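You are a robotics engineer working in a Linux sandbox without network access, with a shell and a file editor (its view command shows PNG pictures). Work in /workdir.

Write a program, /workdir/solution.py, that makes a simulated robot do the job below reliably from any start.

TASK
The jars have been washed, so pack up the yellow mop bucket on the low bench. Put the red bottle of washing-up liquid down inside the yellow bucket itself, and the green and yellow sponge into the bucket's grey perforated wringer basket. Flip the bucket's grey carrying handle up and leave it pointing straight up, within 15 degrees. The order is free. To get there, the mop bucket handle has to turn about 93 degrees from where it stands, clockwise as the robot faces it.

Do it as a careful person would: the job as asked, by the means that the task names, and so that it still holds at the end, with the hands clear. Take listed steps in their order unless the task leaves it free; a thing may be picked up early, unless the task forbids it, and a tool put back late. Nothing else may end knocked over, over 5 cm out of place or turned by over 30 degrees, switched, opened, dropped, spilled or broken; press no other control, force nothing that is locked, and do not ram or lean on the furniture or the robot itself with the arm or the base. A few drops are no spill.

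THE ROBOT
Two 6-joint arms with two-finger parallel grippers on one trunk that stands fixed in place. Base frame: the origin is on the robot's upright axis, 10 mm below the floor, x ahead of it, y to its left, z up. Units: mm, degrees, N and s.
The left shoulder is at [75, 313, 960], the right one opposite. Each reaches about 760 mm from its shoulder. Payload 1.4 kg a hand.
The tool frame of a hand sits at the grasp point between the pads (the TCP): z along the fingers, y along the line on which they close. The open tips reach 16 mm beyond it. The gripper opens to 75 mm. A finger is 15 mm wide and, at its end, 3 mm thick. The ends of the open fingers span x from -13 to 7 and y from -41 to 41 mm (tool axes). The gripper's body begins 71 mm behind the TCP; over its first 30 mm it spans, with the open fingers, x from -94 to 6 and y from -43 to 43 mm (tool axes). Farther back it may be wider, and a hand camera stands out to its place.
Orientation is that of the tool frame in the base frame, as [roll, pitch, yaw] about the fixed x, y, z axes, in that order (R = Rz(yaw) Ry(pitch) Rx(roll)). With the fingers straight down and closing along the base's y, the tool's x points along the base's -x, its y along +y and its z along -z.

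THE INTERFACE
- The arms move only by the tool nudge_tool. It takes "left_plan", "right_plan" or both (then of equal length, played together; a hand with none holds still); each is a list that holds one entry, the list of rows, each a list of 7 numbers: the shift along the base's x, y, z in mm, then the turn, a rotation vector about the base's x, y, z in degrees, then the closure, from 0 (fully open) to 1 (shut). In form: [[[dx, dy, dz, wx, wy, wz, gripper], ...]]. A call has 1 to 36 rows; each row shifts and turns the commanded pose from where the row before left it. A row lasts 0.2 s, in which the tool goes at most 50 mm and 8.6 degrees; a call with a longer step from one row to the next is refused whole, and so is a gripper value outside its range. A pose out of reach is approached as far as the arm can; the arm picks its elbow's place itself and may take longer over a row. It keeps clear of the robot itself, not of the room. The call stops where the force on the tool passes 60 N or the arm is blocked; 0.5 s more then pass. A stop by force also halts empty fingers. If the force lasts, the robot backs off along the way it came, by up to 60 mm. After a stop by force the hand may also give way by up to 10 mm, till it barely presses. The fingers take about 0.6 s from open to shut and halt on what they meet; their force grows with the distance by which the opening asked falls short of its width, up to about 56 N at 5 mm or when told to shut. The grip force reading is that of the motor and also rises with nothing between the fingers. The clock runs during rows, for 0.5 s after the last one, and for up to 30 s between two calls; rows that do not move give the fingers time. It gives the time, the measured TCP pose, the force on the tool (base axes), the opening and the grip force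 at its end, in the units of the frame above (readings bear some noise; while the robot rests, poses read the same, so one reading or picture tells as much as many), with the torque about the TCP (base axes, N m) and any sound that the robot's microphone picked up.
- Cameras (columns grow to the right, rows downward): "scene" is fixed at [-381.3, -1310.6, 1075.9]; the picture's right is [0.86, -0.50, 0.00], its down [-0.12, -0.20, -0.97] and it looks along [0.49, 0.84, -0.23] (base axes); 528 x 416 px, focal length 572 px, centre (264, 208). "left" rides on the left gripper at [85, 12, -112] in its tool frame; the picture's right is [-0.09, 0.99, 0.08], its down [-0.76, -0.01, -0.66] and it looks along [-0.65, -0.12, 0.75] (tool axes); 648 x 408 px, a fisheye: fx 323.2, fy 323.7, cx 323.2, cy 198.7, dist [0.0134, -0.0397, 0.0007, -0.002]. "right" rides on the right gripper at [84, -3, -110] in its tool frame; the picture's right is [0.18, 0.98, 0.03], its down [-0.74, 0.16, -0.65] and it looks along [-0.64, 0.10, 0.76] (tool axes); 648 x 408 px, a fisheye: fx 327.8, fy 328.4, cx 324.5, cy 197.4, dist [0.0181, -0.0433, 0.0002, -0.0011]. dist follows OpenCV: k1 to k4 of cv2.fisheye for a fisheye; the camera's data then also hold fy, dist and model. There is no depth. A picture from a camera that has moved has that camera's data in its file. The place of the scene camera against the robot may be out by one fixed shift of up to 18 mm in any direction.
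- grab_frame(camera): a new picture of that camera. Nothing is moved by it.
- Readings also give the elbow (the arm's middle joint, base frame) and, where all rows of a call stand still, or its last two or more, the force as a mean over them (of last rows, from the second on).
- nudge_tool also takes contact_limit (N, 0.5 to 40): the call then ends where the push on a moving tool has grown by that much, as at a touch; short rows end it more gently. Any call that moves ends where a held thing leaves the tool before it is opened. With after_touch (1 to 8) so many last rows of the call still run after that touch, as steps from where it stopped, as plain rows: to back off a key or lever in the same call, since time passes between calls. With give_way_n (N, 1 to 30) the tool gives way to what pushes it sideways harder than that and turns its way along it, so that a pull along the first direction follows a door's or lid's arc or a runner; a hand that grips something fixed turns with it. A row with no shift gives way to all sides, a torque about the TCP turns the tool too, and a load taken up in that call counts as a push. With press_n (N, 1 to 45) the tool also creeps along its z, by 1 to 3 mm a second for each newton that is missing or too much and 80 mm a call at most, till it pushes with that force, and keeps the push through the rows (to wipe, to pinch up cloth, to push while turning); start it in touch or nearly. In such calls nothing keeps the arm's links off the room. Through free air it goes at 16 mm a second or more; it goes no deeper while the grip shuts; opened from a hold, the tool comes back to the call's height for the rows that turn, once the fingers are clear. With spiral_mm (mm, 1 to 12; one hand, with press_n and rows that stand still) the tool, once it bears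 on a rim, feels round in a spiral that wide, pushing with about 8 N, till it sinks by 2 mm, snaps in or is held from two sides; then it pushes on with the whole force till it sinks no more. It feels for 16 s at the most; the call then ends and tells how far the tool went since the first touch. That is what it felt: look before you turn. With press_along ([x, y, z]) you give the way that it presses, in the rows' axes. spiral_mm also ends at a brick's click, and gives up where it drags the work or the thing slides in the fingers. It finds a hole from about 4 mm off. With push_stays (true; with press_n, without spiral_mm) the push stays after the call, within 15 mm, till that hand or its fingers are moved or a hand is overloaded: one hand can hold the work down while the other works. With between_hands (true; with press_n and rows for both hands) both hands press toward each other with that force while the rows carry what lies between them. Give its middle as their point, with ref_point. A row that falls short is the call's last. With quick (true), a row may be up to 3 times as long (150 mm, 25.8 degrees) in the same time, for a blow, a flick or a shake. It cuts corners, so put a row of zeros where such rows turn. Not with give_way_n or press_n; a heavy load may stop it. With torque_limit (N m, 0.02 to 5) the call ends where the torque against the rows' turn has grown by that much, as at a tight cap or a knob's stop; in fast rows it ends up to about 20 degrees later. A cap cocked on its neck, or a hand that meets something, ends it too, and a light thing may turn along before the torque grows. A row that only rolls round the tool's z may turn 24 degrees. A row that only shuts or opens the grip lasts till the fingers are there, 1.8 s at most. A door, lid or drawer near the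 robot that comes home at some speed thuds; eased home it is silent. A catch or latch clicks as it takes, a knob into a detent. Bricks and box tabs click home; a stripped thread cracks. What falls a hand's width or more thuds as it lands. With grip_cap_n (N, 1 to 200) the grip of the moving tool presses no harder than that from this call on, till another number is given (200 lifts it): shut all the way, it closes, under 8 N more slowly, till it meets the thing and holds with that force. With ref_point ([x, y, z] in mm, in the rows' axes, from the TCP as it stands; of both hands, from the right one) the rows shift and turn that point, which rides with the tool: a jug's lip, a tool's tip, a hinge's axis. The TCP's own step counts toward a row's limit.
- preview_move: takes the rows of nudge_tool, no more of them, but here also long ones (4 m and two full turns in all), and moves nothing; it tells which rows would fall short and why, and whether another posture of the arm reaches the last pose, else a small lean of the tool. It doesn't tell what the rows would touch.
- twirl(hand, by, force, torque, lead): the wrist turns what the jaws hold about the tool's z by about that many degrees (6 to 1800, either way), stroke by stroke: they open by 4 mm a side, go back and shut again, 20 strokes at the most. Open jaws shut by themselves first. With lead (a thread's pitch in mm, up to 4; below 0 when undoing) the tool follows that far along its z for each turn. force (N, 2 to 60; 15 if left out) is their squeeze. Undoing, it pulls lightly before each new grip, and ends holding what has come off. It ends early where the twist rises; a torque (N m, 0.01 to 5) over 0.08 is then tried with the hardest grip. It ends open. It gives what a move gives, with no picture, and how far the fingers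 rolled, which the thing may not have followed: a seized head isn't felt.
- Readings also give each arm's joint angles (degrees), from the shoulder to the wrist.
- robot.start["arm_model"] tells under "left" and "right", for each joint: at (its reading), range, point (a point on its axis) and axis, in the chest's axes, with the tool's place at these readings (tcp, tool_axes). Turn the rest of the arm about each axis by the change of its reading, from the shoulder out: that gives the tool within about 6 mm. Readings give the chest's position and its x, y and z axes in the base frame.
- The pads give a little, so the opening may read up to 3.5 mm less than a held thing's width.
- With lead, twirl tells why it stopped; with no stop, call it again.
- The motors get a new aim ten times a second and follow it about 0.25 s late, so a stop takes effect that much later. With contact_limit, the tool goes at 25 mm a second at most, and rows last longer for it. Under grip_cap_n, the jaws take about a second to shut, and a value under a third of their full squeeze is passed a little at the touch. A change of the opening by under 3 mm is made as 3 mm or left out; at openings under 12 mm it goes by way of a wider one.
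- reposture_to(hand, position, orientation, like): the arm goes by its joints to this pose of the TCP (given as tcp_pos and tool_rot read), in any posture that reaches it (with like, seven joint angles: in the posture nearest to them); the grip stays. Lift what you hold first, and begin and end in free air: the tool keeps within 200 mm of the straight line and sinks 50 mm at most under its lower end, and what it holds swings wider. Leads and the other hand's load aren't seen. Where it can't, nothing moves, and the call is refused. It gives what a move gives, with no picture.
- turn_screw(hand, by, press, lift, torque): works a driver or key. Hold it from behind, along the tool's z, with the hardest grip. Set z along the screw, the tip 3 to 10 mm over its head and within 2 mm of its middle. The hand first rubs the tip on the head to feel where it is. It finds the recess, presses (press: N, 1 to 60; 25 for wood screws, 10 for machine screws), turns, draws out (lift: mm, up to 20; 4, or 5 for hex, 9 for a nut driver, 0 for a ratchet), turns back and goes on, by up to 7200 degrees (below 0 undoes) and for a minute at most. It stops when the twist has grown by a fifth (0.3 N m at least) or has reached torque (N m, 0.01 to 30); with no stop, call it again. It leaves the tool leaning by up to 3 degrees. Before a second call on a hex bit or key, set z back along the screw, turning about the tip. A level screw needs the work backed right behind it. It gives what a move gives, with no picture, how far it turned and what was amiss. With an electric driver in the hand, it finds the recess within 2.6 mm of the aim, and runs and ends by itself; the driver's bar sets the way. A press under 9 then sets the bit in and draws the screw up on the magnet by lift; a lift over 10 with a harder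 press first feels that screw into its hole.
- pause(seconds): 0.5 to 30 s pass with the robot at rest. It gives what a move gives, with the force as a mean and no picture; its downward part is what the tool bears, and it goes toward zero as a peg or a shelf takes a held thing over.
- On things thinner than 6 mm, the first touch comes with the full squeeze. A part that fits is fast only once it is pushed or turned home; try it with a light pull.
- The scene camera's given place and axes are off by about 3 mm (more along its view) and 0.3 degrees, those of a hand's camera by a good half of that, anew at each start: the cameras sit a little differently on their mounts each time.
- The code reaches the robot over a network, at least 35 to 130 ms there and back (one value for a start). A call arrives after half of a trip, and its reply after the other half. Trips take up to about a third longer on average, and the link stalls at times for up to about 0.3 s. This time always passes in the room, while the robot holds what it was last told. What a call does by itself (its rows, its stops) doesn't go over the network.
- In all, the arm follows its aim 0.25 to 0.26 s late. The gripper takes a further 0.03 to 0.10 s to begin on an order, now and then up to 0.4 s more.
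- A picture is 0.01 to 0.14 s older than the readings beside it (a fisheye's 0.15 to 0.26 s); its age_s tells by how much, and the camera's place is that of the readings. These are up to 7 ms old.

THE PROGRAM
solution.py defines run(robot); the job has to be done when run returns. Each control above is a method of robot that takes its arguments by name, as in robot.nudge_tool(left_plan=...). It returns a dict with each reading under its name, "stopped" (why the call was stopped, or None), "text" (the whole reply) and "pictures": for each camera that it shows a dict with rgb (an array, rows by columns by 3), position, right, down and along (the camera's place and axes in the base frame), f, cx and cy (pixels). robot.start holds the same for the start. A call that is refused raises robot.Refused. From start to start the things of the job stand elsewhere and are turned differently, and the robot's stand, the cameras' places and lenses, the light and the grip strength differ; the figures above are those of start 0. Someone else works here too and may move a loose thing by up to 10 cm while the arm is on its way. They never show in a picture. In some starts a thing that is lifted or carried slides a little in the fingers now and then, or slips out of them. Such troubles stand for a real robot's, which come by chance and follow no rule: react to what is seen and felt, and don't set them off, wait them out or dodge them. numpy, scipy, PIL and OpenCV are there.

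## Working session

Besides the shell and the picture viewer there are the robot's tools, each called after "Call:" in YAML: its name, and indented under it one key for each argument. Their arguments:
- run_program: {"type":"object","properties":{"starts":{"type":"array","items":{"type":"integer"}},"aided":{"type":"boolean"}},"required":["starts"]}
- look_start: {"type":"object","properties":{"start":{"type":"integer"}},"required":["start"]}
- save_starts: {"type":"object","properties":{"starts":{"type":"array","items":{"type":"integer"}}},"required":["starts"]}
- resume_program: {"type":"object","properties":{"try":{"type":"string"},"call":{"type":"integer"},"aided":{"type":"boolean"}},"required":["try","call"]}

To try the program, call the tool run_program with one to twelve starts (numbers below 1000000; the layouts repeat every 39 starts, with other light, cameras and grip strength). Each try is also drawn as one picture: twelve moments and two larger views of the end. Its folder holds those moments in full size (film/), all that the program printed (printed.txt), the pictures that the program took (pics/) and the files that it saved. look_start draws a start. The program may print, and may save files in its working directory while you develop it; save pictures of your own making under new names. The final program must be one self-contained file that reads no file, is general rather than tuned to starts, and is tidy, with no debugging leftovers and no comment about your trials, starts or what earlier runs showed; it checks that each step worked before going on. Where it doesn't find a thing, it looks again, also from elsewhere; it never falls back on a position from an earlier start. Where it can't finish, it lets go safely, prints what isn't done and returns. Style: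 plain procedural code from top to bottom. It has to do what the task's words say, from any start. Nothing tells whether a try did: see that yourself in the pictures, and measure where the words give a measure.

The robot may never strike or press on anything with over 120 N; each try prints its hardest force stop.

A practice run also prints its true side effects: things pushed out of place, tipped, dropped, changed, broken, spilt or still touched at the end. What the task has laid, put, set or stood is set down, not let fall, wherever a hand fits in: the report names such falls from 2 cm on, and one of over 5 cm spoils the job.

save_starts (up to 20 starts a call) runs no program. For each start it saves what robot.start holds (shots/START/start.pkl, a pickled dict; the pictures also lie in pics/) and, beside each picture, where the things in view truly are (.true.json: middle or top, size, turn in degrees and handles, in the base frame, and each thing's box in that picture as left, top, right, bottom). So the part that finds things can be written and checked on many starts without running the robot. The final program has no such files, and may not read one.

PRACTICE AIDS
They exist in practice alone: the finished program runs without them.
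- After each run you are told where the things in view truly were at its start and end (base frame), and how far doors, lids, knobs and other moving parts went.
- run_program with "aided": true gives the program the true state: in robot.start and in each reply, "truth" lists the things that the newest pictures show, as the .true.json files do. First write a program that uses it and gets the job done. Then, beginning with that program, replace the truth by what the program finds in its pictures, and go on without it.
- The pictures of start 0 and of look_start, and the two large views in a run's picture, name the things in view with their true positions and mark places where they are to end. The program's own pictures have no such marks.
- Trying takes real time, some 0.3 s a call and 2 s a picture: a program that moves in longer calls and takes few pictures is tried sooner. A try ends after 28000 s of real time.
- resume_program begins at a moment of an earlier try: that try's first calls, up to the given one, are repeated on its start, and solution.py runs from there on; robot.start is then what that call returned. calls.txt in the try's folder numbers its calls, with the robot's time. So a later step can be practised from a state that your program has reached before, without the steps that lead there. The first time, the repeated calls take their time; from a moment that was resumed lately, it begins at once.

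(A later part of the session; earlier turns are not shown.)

```bash
cd /workdir && cat src/h_plan.py; cat dev.py; cat mk.sh
```

```text
# ---------------------------------------------------------------- choosing poses
# Each planner lets `optimise` judge many candidates p at once, by the reach and the room that they leave.

def bearing(hand, point):
    return atan2(point[..., 1] - ARM_BASE[hand][1], point[..., 0] - ARM_BASE[hand][0])


def span(hand, point):
    return np.hypot(*(point - ARM_BASE[hand])[:2])


def nearest_hand(point):
    return min(SIDE, key=lambda hand: span(hand, point))


def attitude(heading, lean, slope, roll):
    """A tool that points down, and is then rolled, leant sideways and sloped toward a heading."""
    return (turn(vec(0, 0, heading)) @ turn(vec(0, -slope, 0)) @ turn(vec(lean, 0, 0)) @ turn(vec(0, 0, -roll))
            @ np.diag([-1.0, 1, -1, 1]))


def rising(T, slant, heights):
    """Poses on a way up from T."""
    return shift(np.reshape(heights, (-1, 1, 1)) * vec(slant[:, 0], slant[:, 1], 1)) @ T


def plan_view(w, hand, target, distance, roll=0):
    """Joint readings at which the hand's camera looks down on a point, as steeply as the arm allows."""
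    def cost(q):
        T = true_pose(w['state'], hand, q)
        ray = target - (T @ w['mount'][hand])[:, :3, 3]
        hidden = sum(lack(gaps(w, target - (1 - share) * ray)[3], 200 * share) for share in (0.1, 0.2, 0.3))
        astray = np.linalg.norm(unit(ray) - T[:, :3, :3] @ [-sin(22), 0, cos(22)], axis=1)
        too_far = np.linalg.norm(ray, axis=1) - distance
        misses = np.array([30 * astray, too_far / 20, (q[:, 4] - 90) / 8, (q[:, 5] - roll) / 10])
        cramped = lack(room(w, hand, T, OPEN)[1].min((0, 2)), 50)
        return (misses ** 2).sum(0) + 100 * unit(ray)[:, 2] + hidden + 3 * cramped

    azimuth = np.clip(bearing(hand, target) * SIDE[hand], -35, 90) * SIDE[hand]
    return optimise(cost, [azimuth - 25, -10, 26, -60, 50, -100], [azimuth + 25, 110, 150, 82, 130, 100], 60, 48)[0]


def plan_wipe(w, hand, stroke):
    """The cost and the poses of a wipe in which one open fingertip comes down on the sponge, as near to its
    middle as it reaches, and takes it along by a stroke."""
    top = sponge_top(w)[0][:3, 3]
    toward = unit((ARM_BASE[hand] - top) * [1, 1, 0])
    course = top + np.array([(-28, 0, 70), (-28, 0, 14), (0, 0, -7), (0, 1, -7), (0, 1, 70)]) @ [toward, stroke, UP]

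    def judge(p):
        way = (shift(course[:, None] + p[:, 3:4] * toward) @ attitude(bearing(hand, top), *p.T[:3])
               @ shift(vec(-6, np.copysign(39, p[:, 4]), -15)))
        spare, arm = room(w, hand, way, OPEN)
        fault = lack(spare.min(0), 0.8) + lack(arm.min((0, 1, 3)), 20) / 4
        return 10 * fault + p[:, 3] + ((p[:, :3] / [40, 40, 100]) ** 2).sum(1), way

    p, cost = optimise(lambda p: judge(p)[0], [-50, -30, -115, 0, -1], [50, 70, 115, 55, 1])
    return cost, judge(p[None])[1][:, 0]


def plan_push(w, hand, spot, stroke, on_bucket=True):
    """The cost of a push with the shut fingertips, and the ways up from its beginning and its end."""
    heights = np.array([0, 20, 45, 70, 95, 125])[:, None, None]
    after = dict(w, state=w['state'] + np.r_[on_bucket * stroke, np.zeros(25)])

    def judge(p):
        run_up = ((heights > 0) * p[:, 3:4] + heights * p[:, 4:]) * unit(stroke)
        way = shift(spot + heights * UP - run_up) @ attitude(bearing(hand, spot), *p.T[:3]) @ shift([0, 0, -12])
        spare, arm = room(w, hand, way, 0)
        end_spare, end = room(after, hand, shift(stroke) @ way, 0)
        arm = np.minimum(arm, end)
        arm[3, 0] = np.minimum(arm[3, 0], room(w, hand, shift(stroke / 2) @ way[0], 0)[1][3])
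        least = np.minimum(arm[:2, 0, :, 16:].min((0, 2)), arm[:2, 1:].min((0, 1, 3)))
        fault = (lack(least, 10) + lack(np.r_[spare, end_spare].min(0), 1) + lack(arm[3].min((0, 2)), 25) / 3
                 + lack(arm[2, ..., 30:].min((0, 2)), 15) / 6)
        comfort = lack(least, 25) + 0.4 * lack(end[:2, 0, :, 30:].min((0, 2)), 50)
        return 6 * fault + comfort + ((p / [30, 30, 60, 30, 0.3]) ** 2).sum(1), way

    p, cost = optimise(lambda p: judge(p)[0], [-50, -30, -115, 0, -0.1], [50, 70, 115, 40, 0.5], 60, 54)
    way = judge(p[None])[1][:, 0]
    return cost, way, shift(stroke - 15 * unit(stroke)) @ way


def plan_drag(w, hand, stroke):
    """The cost and the pose of a pinch on the bucket's rim, as near as may be to the point that leads the stroke."""
    bucket = bucket_pose(w['state'])
    x, y, _ = stroke @ bucket[:3, :3]

    def judge(p):
        angle = atan2(y / RIM[1], x / RIM[0]) + p[:, 0]
        heading = atan2(sin(angle) / RIM[1], cos(angle) / RIM[0]) + np.copysign(90, p[:, 1])
        T = bucket @ shift(ring(np.add(RIM, [-4, -4, 9]), angle)) @ attitude(heading, p[:, 2], p[:, 3], 0)
        spare, arm = room(w, hand, shift([[0 * UP], [70 * UP], [stroke], [stroke + 45 * UP]]) @ T, OPEN)
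        least = np.minimum(arm[:, :2].min((0, 1, 3)), arm[3].min((0, 2)) - 12)
        return 5 * lack(least, 12) + 5 * lack(spare.min(0), 4) + ((p / [10, 9, 4, 20]) ** 2).sum(1), T

    p, cost = optimise(lambda p: judge(p)[0], [-85, -1, -12, -45], [85, 1, 12, 45], 40, 60)
    return cost, judge(p[None])[1][0]


def bottle_places(w, hand, held, p):
    """Ways out from the bottle standing in the bucket, their cost, and by how much they lack room."""
    middle = carry(bucket_pose(w['state']), vec(p[:, 0], p[:, 1], 119 + p[:, 3]))
    ahead = inv(held)[..., :3, 2] - inv(held)[..., :3, 0]
    heading = bearing(hand, middle) + p[:, 2] - atan2(ahead[..., 1], ahead[..., 0])
    way = rising(shift(middle) @ turn(vec(0, 0, heading)) @ inv(held), p[:, 4:], [0, 20, 45, 80, 130, 210, 295])
    spare, arm = room(w, hand, way, RELEASE['bottle'], skip='bottle')
    points, radii = thing_balls('bottle')
    bottle = gaps(w, carry(way @ held, points))[:2] - radii
    least = np.minimum(arm[:2].min((0, 1, 3)), bottle.min((0, 1, 3)) - 3)
    fault = lack(least, 9) + lack(spare.min(0), 4) + lack(arm[3].min((0, 2)), 20)
    return way, lack(least, 25) + 5 * fault + 1.5 * p[:, 3] + 5 * (p[:, 4:] ** 2).sum(1), fault + 0.25 * p[:, 3]


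def sponge_places(w, hand, held, p):
    """Ways out from the sponge with its low end on the basket's floor, their cost, and by how much they lack room.
    The fingers have to be about level with each other, or the sponge rides out again on the lower one."""
    floor = carry(bucket_pose(w['state']), vec([BASKET_X], 0, BASKET_FLOOR[2] + 3))
    T = attitude(bearing(hand, floor), p[:, 3], p[:, 4], p[:, 5])
    points, radii = thing_balls('sponge')
    turned = carry(T @ held, points)
    offset = p[:, :3] - np.c_[turned.mean(1)[:, :2], (turned[..., 2] - radii).min(1)]
    x, y, z = np.moveaxis(turned + offset[:, None], -1, 0)
    way = rising(shift(floor + offset) @ T, p[:, 6:], [0, 15, 42, 63, 85, 115, 165])
    spare, arm = room(w, hand, way, RELEASE['sponge'])
    inside = (BASKET_FLOOR[0] + 0.33 * z - np.hypot(x, y) - radii).min(1)
    entry = (gaps(w, carry(way[2:] @ held, points))[:2] - radii).min((0, 1, 3))
    least = np.minimum(arm[:2].min((0, 1, 3)), np.minimum(inside + 6, entry + 3))
    tilt = np.degrees(np.arcsin(abs(T[:, 2, 1])))
    fault = lack(least, 9) + lack(spare.min(0), 2) + lack(arm[3].min((0, 2)), 20) + 0.3 * lack(20, tilt)
    drift, height = (vec(p[:, 6], p[:, 7], 1) * T[:, :3, 1]).sum(1), z.mean(1)
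    comfort = 0.3 * lack(least, 16) + 2 * (p[:, 6:] ** 2).sum(1) + (tilt / 12) ** 2 + (drift / 0.12) ** 2
    fall = 0.6 * p[:, 2] + 0.5 * height + 2 * lack(28, height)
    return way, comfort + fall + 10 * fault, fault + 0.4 * lack(8, p[:, 2]) + 0.3 * lack(45, height)


def bottle_grasps(w, hand, p):
    """Pinches of the standing bottle's cap, and their cost."""
    cap = carry(w['bottle'], vec([0], 0, CAP))
    T = shift(cap) @ attitude(bearing(hand, cap) + p[:, 0], 0, p[:, 1], 0) @ shift([5, 0, -3])
    return T, (p[:, 0] / 60) ** 2


def sponge_top(w):
    """A level frame on top of the sponge with x along it, and half its length that way."""
    sponge, half = w['sponge'], np.array([45, 30, 15])
    along = int(abs(sponge[2, 0]) > 0.7)
    heading = atan2(sponge[1, along], sponge[0, along])
    return shift(sponge[:3, 3] + abs(sponge[2, :3]) @ half * UP) @ turn(heading * UP), half[along]


def sponge_grasps(w, hand, p):
    """Pinches across the sponge, from either end, and their cost: deep, square and central ones hold best."""
    (end, along, depth, lean, skew, slope), (top, half) = p.T, sponge_top(w)
    T = (top @ turn(vec(0, 0, 180 * (end > 0))) @ shift(vec(along * (half - 17), 0, -depth)) @ turn(vec(lean, 0, 0))
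         @ attitude(skew, 0, slope, 0))
    return T, 1.5 * lack(depth, 13) + (lean / 4) ** 2 + (skew / 3) ** 2 + 3 * along ** 2 + (slope / 30) ** 2


GRASPS = {'bottle': (bottle_grasps, [-110, -25], [110, 50]),
          'sponge': (sponge_grasps, [-1, -1, 11, -12, -10, -45], [1, 1, 17, 12, 10, 55])}
PLACES = {'bottle': (bottle_places, [-140, -75, -130, 0, -0.3, -0.3], [-75, 75, 130, 25, 0.3, 0.3]),
          'sponge': (sponge_places, [-45, -45, 0, -50, -20, -118, -0.6, -0.6], [45, 45, 45, 50, 75, 118, 0.6, 0.6])}


def plan_grasp(w, hand, name):
    """The grasp that best suits both picking a thing up and putting it in, and by how much each lacks room."""
    (grasps, low, high), (places, place_low, place_high) = GRASPS[name], PLACES[name]

    def judge(p):
        T, cost = grasps(w, hand, p[:, :len(low)])
        spare, arm = room(w, hand, np.array([T, T @ BACK, shift(70 * UP) @ T]), OPEN, skip=name)
        fault = (lack(spare.min(0), 2) + lack(arm[2].min((0, 2)), 3) + lack(arm[2, ..., 30:].min((0, 2)), 12)
                 + lack(arm[:2].min((0, 1, 3)), 10) + lack(arm[3].min((0, 2)), 20))
        comfort = (0.1 * lack(arm[[0, 1, 3]].min((0, 1, 3)), 50) + 0.1 * lack(spare.min(0), 15)
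                   + 0.6 * lack(arm[3].min((0, 2)), 40)
                   + (0.5 + len(w['mishaps'])) * lack(arm[2, ..., 30:].min((0, 2)), 28))
        _, place_cost, place_fault = places(w, hand, inv(T) @ w[name], p[:, len(low):])
        return cost + 12 * fault + comfort + place_cost, T, fault, place_fault

    found = []
    for quarter in np.ndindex(2, 2):
        bounds = np.array([low + place_low, high + place_high])
        bounds[quarter, [0, 1]] = bounds[:, :2].mean(0)
        found.append(optimise(lambda p: judge(p)[0], *bounds, 7 * bounds.shape[1], 60))
    return [part[0] for part in judge(min(found, key=lambda entry: entry[1])[0][None])[1:]]


def plan_place(w, hand, name):
    """The way out, in the bucket's frame, from where the held thing is best put down, and its lack of room."""
    places, low, high = PLACES[name]
    p, _ = optimise(lambda p: places(w, hand, w['held'], p)[1], low, high, 80, 150)
    way, _, fault = places(w, hand, w['held'], p[None])
    return inv(bucket_pose(w['state'])) @ way[:, 0], fault[0]


def plan_hoist(w, hand):
    """The cost and the poses of a way on which the lying bottle is hoisted by its cap, swivelling between the
    fingers till it hangs over the spot where its middle lay."""
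    axis, progress = w['bottle'][:3, 2], np.linspace(0, 1, 7)[:, None]
    caps = (shift(w['bottle'][:3, 3] - 2 * UP) @ turn(atan2(axis[1], axis[0]) * UP)
            @ shift(vec((CAP - 2) * cos(90 * progress), 0, 220 * sin(90 * progress)))
            @ turn(vec(0, 90 - 70 * progress, 0)))

    def judge(p):
        way = caps @ attitude(p[:, 0] + progress * p[:, 1], 0, (1 - progress) * p[:, 2] + progress * p[:, 3], 0)
        spare, arm = room(w, hand, np.r_[way, way[:1] @ BACK], OPEN, skip='bottle')
        fault = lack(spare.min(0), 2) + lack(arm[2].min((0, 2)), 2) + lack(arm[[0, 1, 3]].min((0, 1, 3)), 12)
        return 10 * fault + ((p[:, 1:] / [30, 60, 15]) ** 2).sum(1), way

    p, cost = optimise(lambda p: judge(p)[0], [-60, -60, -95, -20], [240, 60, 95, 40])
    return cost, judge(p[None])[1][:, 0], caps[-1, 0] @ turn((90 + p[1]) * UP) @ shift(-CAP * UP)


def handle_stroke(w, hand, p, angles):
    """Poses in which the edge of the shut fingers bears on the handle at these angles; also how steeply that edge
    meets it, and the way outward from the bow. p holds the spot on the bow, the tool's attitude and its change."""
    frames, face = bucket_pose(w['state']) @ handle_frame(angles), np.sign(w['handle'])
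    spot = carry(frames, ring(np.add(HANDLE, [HANDLE_BAR[0], HANDLE_BAR[0], -face * HANDLE_BAR[1]]), p[:, 0] - 90))
    out = unit(vec(sin(p[:, 0]) / HANDLE[0], -cos(p[:, 0]) / HANDLE[1], 0)) @ np.swapaxes(frames[:, :3, :3], 1, 2)
    lift = face * frames[:, None, :3, 2]
    progress = np.clip(1 - abs(angles) / 75, 0, 1)[:, None, None]
    T = attitude(bearing(hand, spot), *np.moveaxis(p[:, 1:4] + progress * p[:, 4:], -1, 0))
    middles = carry(T, np.array([[7.0, 7, 0], [7, -7, 0], [-17, 5, 0], [-17, -5, 0]]))
    edges = middles - carry(T, np.array([[6.0, 3, 15], [6, -3, 15], [-8, 3, 16], [-8, -3, 16]]))
    normal = np.cross(np.cross(out, lift), edges.mean(2))
    first = (middles * normal[:, :, None]).sum(-1).argmax(-1)[..., None, None]
    middle, edge = (np.take_along_axis(points, first, 2)[:, :, 0] for points in (middles, edges))
    return shift(spot - middle) @ T, atan2((edge * lift).sum(-1), (edge * out).sum(-1)), out


def plan_handle(w, hand):
    """The cost and the p of the best stroke that wedges under the handle and swings it upright."""
    angles = w['handle'] * np.array([1, 1, 0.8, 0.55, 0.3, 0])

    def cost(p):
        T, ramp, out = handle_stroke(w, hand, p, angles)
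        T[0] = shift(30 * out[0]) @ T[0]
        spare, arm = room(w, hand, T, 0, angles[:, None])
        return (abs(ramp[0] - 10 - 0.62 * abs(angles[0])) + lack(30, abs(ramp[-1] - 10)) + 5 * lack(spare.min(0), 5)
                + 2 * lack(np.minimum(arm[0], arm[1] + 3)[..., 16:].min((0, 2)), 12)
                + 2 * lack(arm[2:].min((0, 1, 3)), 30) + ((p / [20, 300, 300, 80, 20, 20, 20]) ** 2).sum(1))

    return optimise(cost, [-62, -70, -30, -115, -50, -50, -50], [62, 70, 80, 115, 50, 50, 50])[::-1]


# ================= DEV wrapper
import pickle as _pk, traceback as _tb, time as _time, copy as _copy, sys as _sys
class _Spy:
    def __init__(s, robot):
        s.r=robot; s.start=robot.start; s.Refused=robot.Refused; s.log=[]; s.calls=[]; s.last=dict(robot.start); s.truth={}; s.w=None
        s.note(robot.start)
        for c,p in robot.start['pictures'].items(): s.pic(c,p)
    def note(s,r):
        for t in r.get('truth') or []: s.truth.setdefault(t['name'],{}).update(t)
    def pic(s,c,p):
        st=[f.name for f in _tb.extract_stack() if f.name not in('call','wrapped','pic','grab','look','run','attempt','<module>') and not f.name.startswith('_run')]
        s.log.append(dict(tag=f"c{len(s.calls)} {'/'.join(st[-2:])}",cam=c,pic=p,truth=_copy.deepcopy(s.truth),w=s.w and _copy.deepcopy({k:v for k,v in s.w.items() if k!='read'}),read={k:v for k,v in s.last.items() if k not in('pictures','truth','text')}))
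    def __getattr__(s,name):
        def call(**kw):
            r=getattr(s.r,name)(**kw); s.last.update(r); s.note(r)
            s.calls.append((name,kw,{k:v for k,v in r.items() if k!='pictures'}))
            if name=='grab_frame': s.pic(kw['camera'],r['pictures'][kw['camera']])
            else:
                x=[l for l in r['text'].splitlines() if not l.startswith(('t:','left_','right_','chest','left joints allow','right joints allow','stops so far','stopped','hardest'))]
                if x: print('!',len(s.calls)-1,' / '.join(x))
            return r
        return call
def _tt(n):
    t=SPY.truth.get({'bottle':'washing-up liquid'}.get(n,n))
    if not t: return np.zeros(3),0,0
    if n=='bottle': return np.array(t['centre']),t['yaw'],t['tilt']
    c=np.array(t['corners'])[:,:2];d=max([c[1]-c[0],c[2]-c[1]],key=np.linalg.norm)
    return np.array(t['centre']),atan2(d[1],d[0]),t['top_z']-t['centre'][2]
def _e(n,P):
    if P is None: return 'None'
    c,y,t=_tt(n); return f"{P[:3,3]-c} dyaw {(atan2(P[1,0],P[0,0])-y+90)%180-90:.0f} tilt {np.degrees(np.arccos(np.clip(P[2,2],-1,1))):.0f}/{t}"
def _B(w):
    hd=SPY.truth.get('mop bucket handle')
    return f"B {w['state'][:3]-hd['pivot']+246*UP} {hd['pivot'][:2]} {hd['now']}" if hd else f"B {w['state'][:4]}"
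def _h(w,h): return f"{h[0]} lag {lag(w,h)} w {w['read'][h+'_width']} {w['read'][h+'_grasp_force']}"
def _P(*a): print(f"[{len(SPY.log)-1} c{len(SPY.calls)} t{SPY.last['t']:.0f}]",*a)
def _hook(name,after,before=None):
    f=globals()[name]
    def wrapped(*a,**k):
        if before: before(*a,**k)
        r=f(*a,**k)
        if after: after(r,*a,**k)
        return r
    globals()[name]=wrapped
_M={}
_hook('make_view',lambda r,w,*a:setattr(SPY,'w',w))
_hook('fit_thing',lambda r,*a:_M.update(m=round(r[1],2)))
_hook('optimise',lambda r,*a:_M.update(p=r[0],c=round(r[1],1)))
_hook('spot_thing',lambda r,w,v,n:_P('spot',n,v['camera'],_e(n,r),_M.get('m'),_B(w)))
_hook('refit_thing',lambda r,w,v,n,*a:_P('refit',n,r,_M.get('m'),'was',_e(n,w[n]),_B(w)))
_hook('spot_jar',lambda r,*a:_P('jar',r,SPY.truth.get('jar lid',{}).get('centre')))
_hook('search_bucket',lambda r,w,v:print('SEARCH' if len(SPY.log)>3 else 'search',len(SPY.log)-1,r,w['state'][:4]-_M['s'],_B(w)),lambda w,v:_M.update(s=w['state'][:4].copy()))
_hook('plan_grasp',lambda r,w,h,n:_P('plan',n,h,np.round(r[1:],1),'q',joints_for(w,h,r[0])[0].round(),'held',(inv(r[0])@w[n])[:3,3].round()))
_hook('plan_place',lambda r,w,h,n:_P('place',round(r[1],1),_M['p'],_h(w,h),f"W {w[h]['weight']:.1f}",_e(n,tool_pose(w,h)@w['held'])))
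_hook('plan_push',lambda r,w,h,s,d,*a,**k:_P('push',h,carry(inv(bucket_pose(w['state'])),s[None])[0].round(),round(r[0]),_M['p'].round(1)))
_hook('plan_wipe',lambda r,w,h,s:_P('wipe',h,round(r[0]),_M['p'].round(),round(span(h,_tt('sponge')[0]))))
def _iou(r,a,b):
    z=outline(b,[carry(inv(b['mount']),vec(*np.meshgrid([-45,45],[-35,35],[-30,45])).reshape(-1,3))])*b['free']
    f,s=(cv2.morphologyEx((v['sponge']>.08)*z,cv2.MORPH_OPEN,np.ones((15,15)))>0 for v in(a,b));_P('along',r,f.sum(),s.sum(),round((f&s).sum()/((f|s).sum()+1),2),'z',round(_tt('sponge')[0][2]-SPY.w['state'][2]))
_hook('sponge_comes_along',_iou)
_hook('plan_drag',lambda r,w,h,s:_P('push',h,'[drag]',round(r[0]),_M['p'].round()))
_hook('plan_hoist',lambda r,w,h:_P('standup',h,round(r[0]),_M['p'].round(),round(span(h,r[1][0,:3,3]))))
_hook('spot_swivel',lambda r,w,v:_P('swivel',_M['p'],_M['m'],_e('bottle',tool_pose(w,v['camera'])@r)))
_hook('plan_handle',lambda r,w,h:_P('plan_handle',h,round(r[0],1),r[1].round()))
_hook('spot_handle',lambda r,w,v:print('handle',np.round(r),_B(w)))
_hook('is_packed',lambda r,rb,w,n:_M.pop('ip') and _P('packed',n,r,carry(inv(bucket_pose(w['state'])),_tt(n)[0][None])[0],_tt(n)[2],_B(w)),lambda rb,w,n:_M.update(ip=n in w['carrier']))
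_hook('slide_bucket',lambda r,rb,w,s:print('drawn',s,w['state'][:3]-w['home'],round(w['state'][3]),_B(w)))
def _grip(r,rb,w,h,width,*a):
    fn=_sys._getframe(2).f_code.co_name
    if fn in('take_hold','set_down','stand_up','drag'): rb.grab_frame(camera=h); _P('grip',fn,_h(w,h),_B(w))
_hook('set_grip',_grip)
_hook('settle',lambda r,rb,w,h:np.linalg.norm(lag(w,h))>5 and _P('  settle',_h(w,h),round(w[h]['weight'],1)))
def _sl(r,rb,w,h,*a):
    fn=_sys._getframe(2).f_code.co_name
    if fn in('move_in','haul'): fn=_sys._getframe(3).f_code.co_name
    if fn!='slide': _P('  mv',fn,_h(w,h),_e(w['holding'][1],tool_pose(w,h)@w['held']) if w['holding'] else '',_B(w))
_hook('slide',_sl);_hook('follow',lambda r,rb,w,h,*a:_sys._getframe(2).f_code.co_name in('slide','travel','settle') or _P('  fl',_sys._getframe(2).f_code.co_name,_h(w,h),_B(w)))
_run=run
def run(robot):
    global SPY
    np.set_printoptions(precision=1,suppress=True,linewidth=200)
    SPY=_Spy(robot)
    import io,contextlib
    buf=io.StringIO()
    with contextlib.redirect_stdout(buf):
        try: _run(SPY)
        except Exception: print('CRASH',_tb.format_exc()[-900:].replace('\n','\nCRASH '))
    open('full.txt','w').write(buf.getvalue())
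    print(*[l[:90] for l in buf.getvalue().splitlines() if l.startswith(('Mishap','CRASH','{','Not','Done','!'))][-12:],sep='\n')
    _pk.dump(SPY.log,open('log.pkl','wb')); _pk.dump(SPY.calls,open('calls.pkl','wb'))
cat src/*.py $1 dev.py > solution.py
```

```bash
cd /workdir && ls -d runs/*7874* runs/*7836* runs/*7844*; grep -l "left the tool\|slid down\|slipped" runs/*/printed.txt | while read f; do echo "$f: $(grep -h 'left the tool\|slid down\|slipped' $f | cut -c1-60 | sed 's/Mishap: //; s/stopped in //; s/: the held thing.*//' | tr '\n' '|' | cut -c1-150)"; done | tail -50
```

```text
runs/059_start7836
runs/059_start7844
runs/060_start7836
runs/061_start7836
runs/062_start7844
runs/065_start7874
runs/070_start7844
runs/070_start7874
runs/071_start7844
runs/072_start7844
runs/012_start0/printed.txt: Trying again: row 1 (right hand)|
runs/012_start22/printed.txt: Trying again: row 1 (right hand)|
runs/019_start11/printed.txt: Trying again: the sponge has slipped out|
runs/019_start34/printed.txt: Trying again: the sponge has slipped out|Trying again: row 6 (right hand)|
runs/022_start24/printed.txt: row 9 (left hand)|
runs/023_start31/printed.txt: the sponge has slipped out|
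runs/023_start38/printed.txt: row 8 (left hand)|
runs/026_start6/printed.txt: row 11 (left hand)|row 9 (left hand)|
runs/033_start14/printed.txt: row 9 (left hand)|row 8 (left hand)|row 9 (left hand)|
runs/034_start32/printed.txt: row 19 (left hand)|
runs/036_start114/printed.txt: row 7 (left hand)|
runs/036_start85/printed.txt: row 7 (left hand)|row 9 (left hand)|
runs/039_start128/printed.txt: row 13 (left hand)|row 8 (left hand)|the sponge has slipped out|row 6 (left hand)|row 8 (left hand)|row 8 (left hand)|
runs/041_start88/printed.txt: row 11 (left hand)|
runs/042_start49/printed.txt: row 27 (left hand)|
runs/043_start2040/printed.txt: row 33 (left hand)|
runs/043_start2050/printed.txt: row 6 (left hand)|
runs/045_start49/printed.txt: 150.4 0.0 row 28 (left hand)|
runs/047_start2040/printed.txt: 141.5 0.0 row 16 (left hand)|
runs/049_start3911/printed.txt: row 1 (left hand)|
runs/052_start7812/printed.txt: row 7 (left hand)|
runs/052_start7813/printed.txt: row 2 (left hand)|
runs/052_start7818/printed.txt: row 10 (left hand)|
runs/053_start7826/printed.txt: row 7 (left hand)|
runs/053_start7827/printed.txt: row 10 (left hand)|
runs/053_start7829/printed.txt: row 3 (left hand)|
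runs/054_start7827/printed.txt: row 11 (left hand)|
runs/055_start7833/printed.txt: row 8 (left hand)|row 8 (left hand)|
runs/056_start2049/printed.txt: row 9 (left hand)|the bottle has slid down in the fingers|
runs/058_start7813/printed.txt: row 17 (left hand)|
runs/059_start7836/printed.txt: row 8 (left hand)|row 18 (left hand)|
runs/059_start7840/printed.txt: row 10 (left hand)|
runs/059_start7844/printed.txt: row 10 (left hand)|
runs/060_start7839/printed.txt: row 22 (left hand)|
runs/062_start7826/printed.txt: row 9 (left hand)|
runs/062_start7833/printed.txt: row 8 (left hand)|
runs/062_start7839/printed.txt: row 10 (left hand)|row 10 (left hand)|
runs/062_start7841/printed.txt: row 13 (left hand)|row 10 (left hand)|
runs/063_start7848/printed.txt: row 11 (left hand)|row 9 (left hand)|
runs/063_start7852/printed.txt: row 20 (left hand)|
runs/063_start7854/printed.txt: row 12 (left hand)|
runs/064_start7865/printed.txt: row 15 (left hand)|
runs/065_start7873/printed.txt: row 34 (left hand)|
runs/065_start7874/printed.txt: row 8 (left hand)|row 1 (left hand)|
runs/065_start7879/printed.txt: row 8 (left hand)|
runs/069_start7865/printed.txt: row 7 (left hand)|
runs/070_start7844/printed.txt: row 10 (left hand)|row 9 (left hand)|
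runs/070_start7872/printed.txt: row 8 (right hand)|
runs/074_start7901/printed.txt: row 7 (left hand)|
runs/074_start7903/printed.txt: row 34 (left hand)|
```

```bash
cd /workdir && cat src/f_things.py src/e_room.py
```

```text
# ---------------------------------------------------------------- seeing the bottle, the sponge and the jar

def thing_solids(name):
    """A thing's convex parts about its middle, each with how much of it shows the thing's colour."""
    if name == 'sponge':
        corners = np.array([[45, 25], [40, 30]])[:, None] * [[1, 1], [1, -1], [-1, 1], [-1, -1]]
        return [(share, vec(corners[..., :1], corners[..., 1:], z).reshape(-1, 3))
                for share, z in ((0.4, [-14, 9]), (1.0, [9, 15]))]
    around = np.arange(0, 360, 22.5)
    boxy = 1 + 0.07 * sin(2 * around[:, None]) ** 2 * [1, 1, 0]
    rings = [ring(size, around) * (boxy if size[0] > size[1] else 1) - 112 * UP for size in BOTTLE]
    parts = (0.8, rings[:2]), (LABEL, rings[1:3]), (0.9, rings[2:6]), (0.9, rings[5:7]), (0, rings[7:])
    return [(share, np.vstack(part)) for share, part in parts]


def thing_outline(w, view, name, T):
    """The part of a view that a thing covers in a pose."""
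    in_camera = inv(camera_pose(w['state'], view)) @ T
    return outline(view, [carry(in_camera, points) for _, points in thing_solids(name)])


def bucket_parts(w, view):
    """Which part of the bucket shows in each pixel of a view."""
    return draw_bucket(view, inv(camera_pose(w['state'], view)) @ bucket_pose(w['state']), w['handle'])


def fringe(mask, size):
    """The pixels that lie from half of this size to all of it outside a mask."""
    outer, inner = (cv2.dilate((mask > 0.5).astype(np.uint8), np.ones((side, side))) for side in (2 * size - 1, size))
    return outer > inner


def patches(w, view, name):
    """The pixels of the patches of a thing's colours that stand out from their surroundings, the clearest first."""
    clear, found = view['free'] * (cv2.dilate(bucket_parts(w, view), np.ones((5, 5))) == 0), []
    for key, least, step in SHADES[name]:
        _, labels, stats, _ = cv2.connectedComponentsWithStats((view[key] * clear > least).astype(np.uint8))
        for i in np.nonzero(stats[1:, 4] >= 40)[0] + 1:
            inside, around = labels == i, fringe(labels == i, 9) & (clear > 0)
            contrast = np.median(view[key][inside]) - np.median(view[key][around].tolist() or [1])
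            found.append((contrast / step, np.argwhere(inside)[:, ::-1]))
    return [pixels for contrast, pixels in sorted(found, key=lambda entry: -entry[0]) if contrast > 1]


def misfits(name, shares, paint, foam, shade, tipped, sheen):
    """How badly each pixel suits the background and each solid. Sheen can hide the sponge's green. That of a tipped
    sponge can look olive, and then only its deeper shade tells it from the foam. Which way round the bottle lies
    shows by its bright label."""
    misfit = (paint - shares[:, None, None]) ** 2
    if name == 'sponge':
        misfit[0] = np.maximum(misfit[0], 0.4 * foam ** 2)
        misfit[1] = (0.4 + 0.2 * paint) * (1 - foam) ** 2 + 0.05 * paint
        misfit[2] *= 0.15 - 0.12 * foam if tipped else 0.6 * foam + (1 - foam) * (1 - 0.88 * sheen)
        misfit[2] += 0.4 * foam * np.clip(2 - 5 * shade, 0, 1) * tipped
    else:
        misfit[2] += 0.4 * (1 - paint) * (shade > 0.1) * tipped
    return misfit


def fit_thing(w, view, name, patch, poses, low, high, sheen=False):
    """The pose, out of `poses(p)`, whose outline matches a patch best, and how well (1 is perfect)."""
    to_camera, solids = inv(camera_pose(w['state'], view)), thing_solids(name)
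    inside = np.zeros_like(view['free'])
    inside[patch[:, 1], patch[:, 0]] = 1
    bucket = cv2.dilate(bucket_parts(w, view), np.ones((5, 5))) > 0
    middle = poses(np.add(low, high)[None] / 2)[0]
    whole = project(view, carry(to_camera @ middle, np.vstack([points for _, points in solids])))
    tipped = abs(middle[2, 2]) < 0.5
    scale = 60 / np.ptp(0.8 * whole if tipped else patch, axis=0).max()
    offset = 70 - scale * patch.mean(0)
    shade = np.percentile(view['light'][inside > 0], 90) - view['light']
    window = (shade < -0.35) & (name == 'sponge')  # daylight can look as green as the sponge
    colour, yellow, shade, free, bucket, inside = (
        cv2.warpAffine(image.astype(np.float32), np.c_[scale * np.eye(2), offset], (140, 140))
        for image in (view[name] * ~window, view['yellow'], shade, view['free'], bucket, inside))
    level = np.clip(np.percentile(view[name][patch[:, 1], patch[:, 0]], 70), 0.12, 0.4 if tipped else 1)
    ground = np.clip(np.percentile(colour[fringe(inside, 15)].tolist() or [0], 85), 0, 0.7 * level)
    paint = np.clip(4 * (colour - ground) / (level - ground) - 1.2, 0, 1)
    paint = paint * ((name == 'bottle') | (yellow < 0.42))
    eye = inv(to_camera)[:2, 3]
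    in_front = np.linalg.norm(middle[:2, 3] - eye) < np.linalg.norm(w['state'][:2] - eye) - 40
    seen = (free > 0.5) & ((bucket < 0.5) | (paint > 0.6) | in_front & (yellow > 0.5))
    foam = np.clip(4 * yellow - 0.8, 0, 1) * (1 - bucket / 2)
    shares = np.array([0, *(share for share, _ in solids)])
    misfit = misfits(name, shares, paint, foam, shade, tipped, sheen) * seen

    def drawings(p):
        """For each pose, the number of the solid that shows in each pixel."""
        parts = [carry(to_camera @ poses(p), points) for _, points in solids]
        corners = [np.round(16 * (scale * project(view, part) + offset)).astype(np.int32) for part in parts]
        for i, order in enumerate(np.argsort([-np.linalg.norm(part.mean(1), axis=1) for part in parts], axis=0).T):
            drawn = np.zeros(seen.shape, np.uint8)
            for k in order.tolist():
                cv2.fillConvexPoly(drawn, cv2.convexHull(corners[k][i]), k + 1, 8, 4)
            yield drawn

    def misses(drawn):
        return np.take_along_axis(misfit, drawn[None], 0)[0]

    p, _ = optimise(lambda p: np.array([misses(drawn).sum() for drawn in drawings(p)]), low, high, 30, 12 * len(low))
    drawn = next(drawings(p[None]))
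    coloured = shares[drawn]
    unsure = (coloured == LABEL) | (drawn == 4) & tipped  # a lying bottle's neck can mirror the window
    zone = seen & ((coloured + inside > 0) | tipped & (foam * np.minimum(2 - 5 * shade, 1) > 0.6)) & ~unsure
    match = 1 - misses(drawn)[zone].sum() / (misfit[0][zone].sum() + 1)
    in_view, spill = coloured[seen].sum() / (coloured.sum() + 1), np.mean(paint[fringe(drawn, 11)].tolist() or [0])
    dull_label = tipped * np.mean((shade > 0.1)[seen & (coloured == LABEL)].tolist() or [0])
    return poses(p[None])[0], match - lack(in_view, 0.6) - lack(0.25, spill) - lack(0.65, dull_label)


def spot_thing(w, view, name):
    """The pose of a thing that rests on the bench, or None if the view does not show it. The foot of the lying
    bottle looks like a standing one, so a pose counts for more the more of the red it explains."""
    eye, bench, best = camera_pose(w['state'], view), w['state'][2] + 3, (0, 0, None)
    for patch in patches(w, view, name):
        rays = sight(view, patch) @ eye[:3, :3].T
        ray = unit(rays.mean(0))
        for rank, (tipped, height, patch_height) in enumerate(RESTS[name]):
            distance = (bench + patch_height - eye[2, 3]) / min(ray[2], -1e-3)
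            spot = (eye[:3, 3] + distance * ray)[:2]
            from_bucket = ellipse_gap(*(spot - w['state'][:2]) @ bucket_pose(w['state'])[:2, :2], *FOOT[:2])
            area = len(patch) * (distance / view['f']) ** 2
            if 300 < area < 16000 and 0 < from_bucket < 480 and np.hypot(spot[0], abs(spot[1]) - 300) < 780:
                resting, slack = shift((bench + height) * UP) @ turn(tipped), 95 if name == 'bottle' and rank else 60
                T, match = fit_thing(w, view, name, patch, lambda p: shift(p * [1, 1, 0]) @ turn(p * UP) @ resting,
                                     [*spot - slack, -180], [*spot + slack, 180])
                as_before = w[name] is not None and np.linalg.norm((T - w[name])[:3, 3]) < 40
                merit = match - 0.05 * (rank > 0) + 0.12 * (as_before and name == 'bottle')
                red = (name == 'bottle') * (thing_outline(w, view, name, T) * view['free'] * (view[name] > 0.3)).sum()
                if merit > 0.72:
                    best = max(best, (merit + 0.3 * np.log1p(red), merit, T), key=lambda entry: entry[0])
        if best[1] > 0.8:
            break
    return best[2]


def refit_thing(w, view, name):
    """The shift by which a close view shows a thing to be off its believed place, or None if it is not near that.
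    One view tells little about distance, so the shift along the line of sight hardly exceeds that across it."""
    eye, middle = camera_pose(w['state'], view), w[name][:3, 3]
    covered = thing_outline(w, view, name, w[name]) * view['free']
    if covered.sum() < 200:
        return np.zeros(3)
    line = unit(middle - eye[:3, 3])
    right = unit(np.cross(eye[:3, 1], line))

    def poses(p):
        moved = np.c_[p[:, :2], p[:, 2] * (3 + np.hypot(p[:, 0], p[:, 1]))] @ [right, np.cross(line, right), line]
        return shift(middle + moved) @ turn(p[:, 3:] * UP) @ shift(-middle) @ w[name]

    slack, flat_view = np.array([42, 42, 1, 5]), line[2] > -0.65
    T, match = fit_thing(w, view, name, np.argwhere(covered)[:, ::-1], poses, -slack, slack, flat_view)
    return T[:3, 3] - middle if match > 0.4 else None


def spot_swivel(w, view):
    """The pose in the hand of the bottle that hangs by its cap."""
    tool = tool_pose(w, view['camera'])
    covered = thing_outline(w, view, 'bottle', tool @ w['held'])
    return inv(tool) @ fit_thing(w, view, 'bottle', np.argwhere(covered)[:, ::-1],
                                 lambda p: tool @ turn(p) @ w['held'], [-5, -40, -5], [5, 40, 5])[0]


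def sponge_comes_along(before, after):
    """Tells if the sponge's green shows in the same place between the fingers in two views."""
    between = vec(*np.meshgrid([-45, 45], [-35, 35], [-30, 45])).reshape(-1, 3)
    zone = outline(after, [carry(inv(after['mount']), between)]) * after['free']
    first, second = (cv2.morphologyEx((view['sponge'] > 0.08) * zone, cv2.MORPH_OPEN, np.ones((15, 15))) > 0
                     for view in (before, after))
    return (first & second).sum() > 0.75 * (first | second).sum() + 200


def shows_packed(w, view, name):
    """Tells if the sponge's colours show inside the basket, or the bottle's or its cap's inside the bucket itself."""
    in_camera = inv(camera_pose(w['state'], view)) @ bucket_pose(w['state'])
    rim, x, part, size = (BASKET_RIM, BASKET_X, 5, 18) if name == 'sponge' else (WALL_TOP, 0, 2, 12)
    inside = outline(view, [carry(in_camera, ring(rim, np.arange(0, 360, 10), x))]) * (bucket_parts(w, view) == part)
    inside = cv2.erode(inside, np.ones((5, 5))) * view['free'] > 0
    if name == 'sponge':
        shows = (view['sponge'] > 0.08) | (view['yellow'] > 0.4)
    else:
        red, light = (view[key] - np.median(view[key][inside].tolist() or [0]) for key in ('bottle', 'light'))
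        shows = (red > 0.18) | (view['yellow'] < 0.3) & (light > 0)
    pixels = int(size * view['f'] / np.linalg.norm(carry(in_camera, vec([x], 0, 200)))) + 1
    disc = cv2.getStructuringElement(cv2.MORPH_ELLIPSE, (pixels, pixels))
    return bool(view['tracked'] and cv2.erode((shows & inside).astype(np.uint8), disc).any())


def spot_jar(w, views):
    """The middle of the big jar's foot, from its dark outline and its bright lid, or None if it is out of view."""
    grid = vec(*np.meshgrid(np.arange(200, 900, 8), np.arange(-850, 100, 8)), w['state'][2]).reshape(-1, 3)
    grid, score = grid[np.linalg.norm(grid - w['state'][:3], axis=1) > 330, None], 0
    z = np.linspace(0, 320, 14)
    r = np.interp(z, *JAR)
    radii, heights, dark = np.r_[r, r, [JAR[1][-1]] * 24], np.r_[z, z, [JAR[0][-1]] * 24], np.r_[[1] * 28, [-1] * 24]
    for view in views:
        eye = camera_pose(w['state'], view)
        x, y, height = np.moveaxis(eye[:3, 3] - grid, -1, 0)
        spread = np.degrees(np.arccos(np.clip((r + np.gradient(r, z) * (height - z)) / np.hypot(x, y), -1, 1)))
        angles = atan2(y, x) + np.c_[spread, -spread, np.tile(np.arange(0, 360, 15), (len(grid), 1))]
        light = np.where(view['free'] > 0, view['light'], np.nan)
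        inner, outer = (project(view, carry(inv(eye), grid + vec(size * cos(angles), size * sin(angles), heights)))
                        for size in (radii - 9, radii + 9))
        inner, outer = sample(light, np.clip([inner, outer], 0, np.subtract(light.shape[::-1], 1)), 0)
        score = score + np.nansum(np.clip(dark * (outer - inner), -0.25, 0.25) - 0.06, axis=1)
    return grid[score.argmax(), 0] if score.max() > 0 else None


def spot_handle(w, views):
    """The angle from upright at which a smooth grey bar with two edges shows best, and how clearly."""
    angles, score = np.arange(-93, 93.1, 1.0), 0
    frames = bucket_pose(w['state']) @ handle_frame(angles)
    line = carry(frames, ring(HANDLE, np.linspace(195, 345, 61)))
    along, up = unit(np.gradient(line, axis=1)), frames[:, None, :3, 2]
    for view in views:
        eye = camera_pose(w['state'], view)
        normal = unit(np.cross(along, line - eye[:3, 3]))
        half = np.hypot(HANDLE_BAR[0] * (normal * np.cross(along, up)).sum(-1), HANDLE_BAR[1] * (normal * up).sum(-1))
        middle, edge = (project(view, carry(inv(eye), line + s * half[..., None] * normal)) for s in (0, 1))
        across, colours = edge - middle, np.log(cv2.GaussianBlur(view['rgb'].astype(np.float32), (0, 0), 0.8) + 10)
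        pixels = np.array([middle + s * (across + 3 * unit(across)) for s in (0, -1, 1)])
        inside, *beside = np.stack([sample(channel, pixels) for channel in cv2.split(colours)], -1)
        contrast = np.clip([np.linalg.norm(side - inside, axis=-1) for side in beside], 0, 0.4).mean(0)
        rough = np.clip(np.linalg.norm(np.gradient(inside, axis=1), axis=-1), 0, 0.2)
        merit = contrast - 0.12 - 2 * rough - 0.5 * np.clip(sample(view['yellow'], middle) - 0.4, 0, 1)
        score = score + (merit * sample(view['free'], middle, 0)).sum(1)
    return angles[score.argmax()], score.max()


# ---------------------------------------------------------------- room to move

def box_gap(*beyond):
    """The signed distance to a box, from how far a point lies beyond it along each axis."""
    beyond = np.array(np.broadcast_arrays(*beyond))
    return np.sqrt((np.maximum(beyond, 0) ** 2).sum(0)) + np.minimum(beyond.max(0), 0)


def ellipse_gap(x, y, a, b):
    k = np.hypot(x / a, y / b) + 1e-9
    return k * (k - 1) / (np.hypot(x / a ** 2, y / b ** 2) + 1e-11)


def bucket_gap(points):
    """The distance from points in the bucket's frame to the bucket with its basket."""
    x, y, z = np.moveaxis(points, -1, 0)
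    wall = ellipse_gap(x, y, *WALL_TOP[:2]) + 0.075 * np.maximum(WALL_TOP[2] - z, 0)
    r = np.hypot(x - BASKET_X, y)
    up_basket = np.clip(0.31 * (r - 63) + 0.95 * (z - 156), 0, 139)
    from_clips = np.minimum(abs(x - BASKET_X), abs(y) + 99 * (x < 0))
    return np.min([box_gap(abs(wall) - 2, z - 270), box_gap(abs(wall - 4) - 6, abs(z - 262) - 8),
                   np.hypot(r - 63 - 0.31 * up_basket, z - 156 - 0.95 * up_basket) - 2,
                   box_gap(r - 63, abs(z - 155) - 2), box_gap(abs(r - 108) - 4, abs(z - 287) - 4),
                   box_gap(abs(r - 118) - 13, from_clips - 25, abs(z - 276) - 14),
                   box_gap(abs(abs(x) - 190) - 12, abs(y) - 16, abs(z - 250) - 20)], axis=0)


def handle_gap(points):
    """The distance from points in the handle's frame to the handle."""
    x, y, z = np.moveaxis(points, -1, 0)
    return box_gap(abs(ellipse_gap(x, y, *HANDLE[:2])) - HANDLE_BAR[0], y - 8, abs(z) - HANDLE_BAR[1])


def hand_balls(width):
    """The gripper as balls (x, y, z, radius) in the tool's frame. The first 12 are its fingertips."""
    tip = [(4, 2, 13, 2), (-6, 2, 14, 2), (4, 3, 2, 3), (-13, 3, 1, 3), (3, 5, -10, 4), (-19, 4, -11, 4)]
    finger = [(1, 7, -24, 6), (-28, 5, -26, 5), (0, 10, -39, 8), (-42, 6, -42, 6), (-2, 12, -57, 10),
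              (-25, 12, -58, 10), (-48, 11, -58, 10), (-68, 9, -58, 8), (-88, 6, -62, 6)]
    fingers = (np.array(tip + finger)[:, None] + [0, width / 2, 0, 0]) * [[1, 1, 1, 1], [1, -1, 1, 1]]
    body = [(x, y, -81, 12) for x in (-6, -27, -48, -69) for y in (-36, -12, 12, 36) if abs(y) > 12 or x in (-6, -69)]
    motor = [(-44, 0, z, 32) for z in (-112, -142, -172)]
    camera = [(x, 0, -128 + x / 12, 7) for x in (0, 20, 40, 60)] + [(88, 0, -118, 22)]
    return np.vstack([fingers.reshape(-1, 4), body, motor, camera])


def arm_balls(hand, q, width):
    """Centres, measured from the grasp point, and radii of balls that fill the gripper, the wrist and the forearm."""
    tool, (elbow, pitch, yaw, motor) = arm_shape(hand, q)
    balls = hand_balls(width)
    links = [motor, (yaw + pitch) / 2] + [pitch + s * (elbow - pitch) for s in (0, 0.15, 0.3, 0.5, 0.7)]
    centres = np.concatenate([carry(tool, balls[:, :3]), np.stack(links, -2)], -2)
    return centres - tool[..., None, :3, 3], np.r_[balls[:, 3], [38] * len(links)]


def thing_balls(name):
    """Centres and radii of balls that fill a thing, about its middle."""
    if name == 'sponge':
        return vec(*np.meshgrid([-40, -14, 14, 40], [-25, 0, 25], [-10, 10])).reshape(-1, 3), np.full(24, 5)
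    body = vec(*np.meshgrid([-14, 14], [0], [-92, -65, -38, -10, 18])).reshape(-1, 3)
    return np.vstack([body, vec(0, 0, [50, 75, 100])]), np.r_[[25] * 10, 25, 17, 15]


def gaps(w, points, angle=None, skip=None):
    """How far points are from the bucket, from its handle, from the bench, and from all else but the thing `skip`:
    the robot's trunk and shoulders, the screens that hang over the back of the bench, the jar and the bottle."""
    local = carry(inv(bucket_pose(w['state'])), points)
    (x, y, z), height = np.moveaxis(points, -1, 0), local[..., 2]
    others = [box_gap(x - 175, abs(y) - 420, abs(z - 835) - 38) - 15, np.hypot(x, y) - 75,
              box_gap(np.hypot(x - ARM_BASE['left'][0], abs(y) - ARM_BASE['left'][1]) - 55, abs(z - 935) - 65),
              box_gap(590 - np.hypot(x, y), 750 - height)]
    if w['jar'] is not None:
        beside = np.hypot(x - w['jar'][0], y - w['jar'][1]) - np.interp(height, *JAR)
        others.append(box_gap(beside, height - JAR[0][-1]))
    if w['bottle'] is not None and skip != 'bottle':
        x, y, z = np.moveaxis(carry(inv(w['bottle']), points), -1, 0)
        others.append(box_gap(np.hypot(x, y) - np.interp(z, [20, 80], [38, 15]), abs(z) - 113))
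    on_handle = carry(inv(handle_frame(w['handle'] if angle is None else angle)), local)
    return np.array([bucket_gap(local), handle_gap(on_handle), height - 3, np.min(others, axis=0)])


def room(w, hand, T, width, angle=None, skip=None):
    """For poses of the tool: the degrees that the joints have to spare, and the gaps of each ball of the arm."""
    q, spare = joints_for(w, hand, T)
    points, radii = arm_balls(hand, q + w['state'][SLOT[hand][:6]], width)
    return spare, gaps(w, points + T[..., None, :3, 3], angle, skip) - radii


def lack(value, wanted):
    return np.maximum(0, wanted - value)


def optimise(cost, low, high, rounds=60, size=120):
    """Differential evolution within bounds. `cost` takes all candidates at once."""
    random = np.random.default_rng(0)
    crowd = random.uniform(low, high, (8 * size, len(low)))
    costs = cost(crowd)
    crowd, costs = crowd[np.argsort(costs)[:size]], np.sort(costs)[:size]
    for _ in range(rounds):
        leaders = crowd[random.choice(np.argsort(costs)[:size // 6], size)]
        step = leaders - crowd + random.permutation(crowd) - random.permutation(crowd)
        step *= random.uniform(0.3, 0.9, (size, 1)) * (random.random(crowd.shape) < 0.9)
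        trial = np.clip(crowd + step, low, high)
        trial_costs = cost(trial)
        better = trial_costs < costs
        crowd[better], costs[better] = trial[better], trial_costs[better]
    return crowd[costs.argmin()], costs.min()
```

```bash
cd /workdir && diff -r src src_v13 && sh mk.sh && wc -l solution.py; sed -n 1,200p runs/074_start7903/pics/036_left.json | head -30 | tr -d '\n ' | cut -c1-300
```

```text
1761 solution.py
{"position":[341.2,574.9,678.8],"right":[0.9273,0.3741,-0.0163],"down":[0.1153,-0.244,0.9629],"along":[0.3562,-0.8947,-0.2694],"f":326.9,"cx":321.7,"cy":202.0,"fy":327.5,"dist":[0.0201,-0.0308,0.0018,-0.0023],"model":"fisheye","age_s":0.171}
```

Call:
run_program:
  starts: [7903]
  aided: true

```text
start 7903: the program ran to its end; ended at 360 s after 150 calls; force stops 0; side effects: none; picture: runs/075_start7903/film.png
truly, at the start (base frame, mm): washing-up liquid middle [399.0, 415.0, 497.0], turned 13.0 degrees; mop bucket top [622.0, 156.0, 388.0], turned -165.0 degrees; sponge middle [508.0, -142.0, 401.0]; mop bucket top [472.0, 115.0, 541.0], turned -165.0 degrees; mop bucket handle middle [510.0, 222.0, 626.0], turned to 93.0 degrees (shut 93.0, open -93.0)
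truly, at the end (base frame, mm): washing-up liquid middle [646.0, 157.0, 501.0], turned 100.0 degrees; sponge middle [481.0, 117.0, 558.0]; mop bucket top [471.0, 118.0, 541.0], turned -165.0 degrees; mop bucket handle middle [534.0, 135.0, 723.0], turned to 0.5 degrees (shut 93.0, open -93.0); jar lid middle [616.0, -448.0, 801.0], turned -89.0 degrees
truly, parts that move: mop bucket handle turns from 93 (shut) to -93 (open) degrees: 93 at the start, 0.5 to 93 on the way, 0.5 at the end
Done: the bucket is packed and its handle is up.
```

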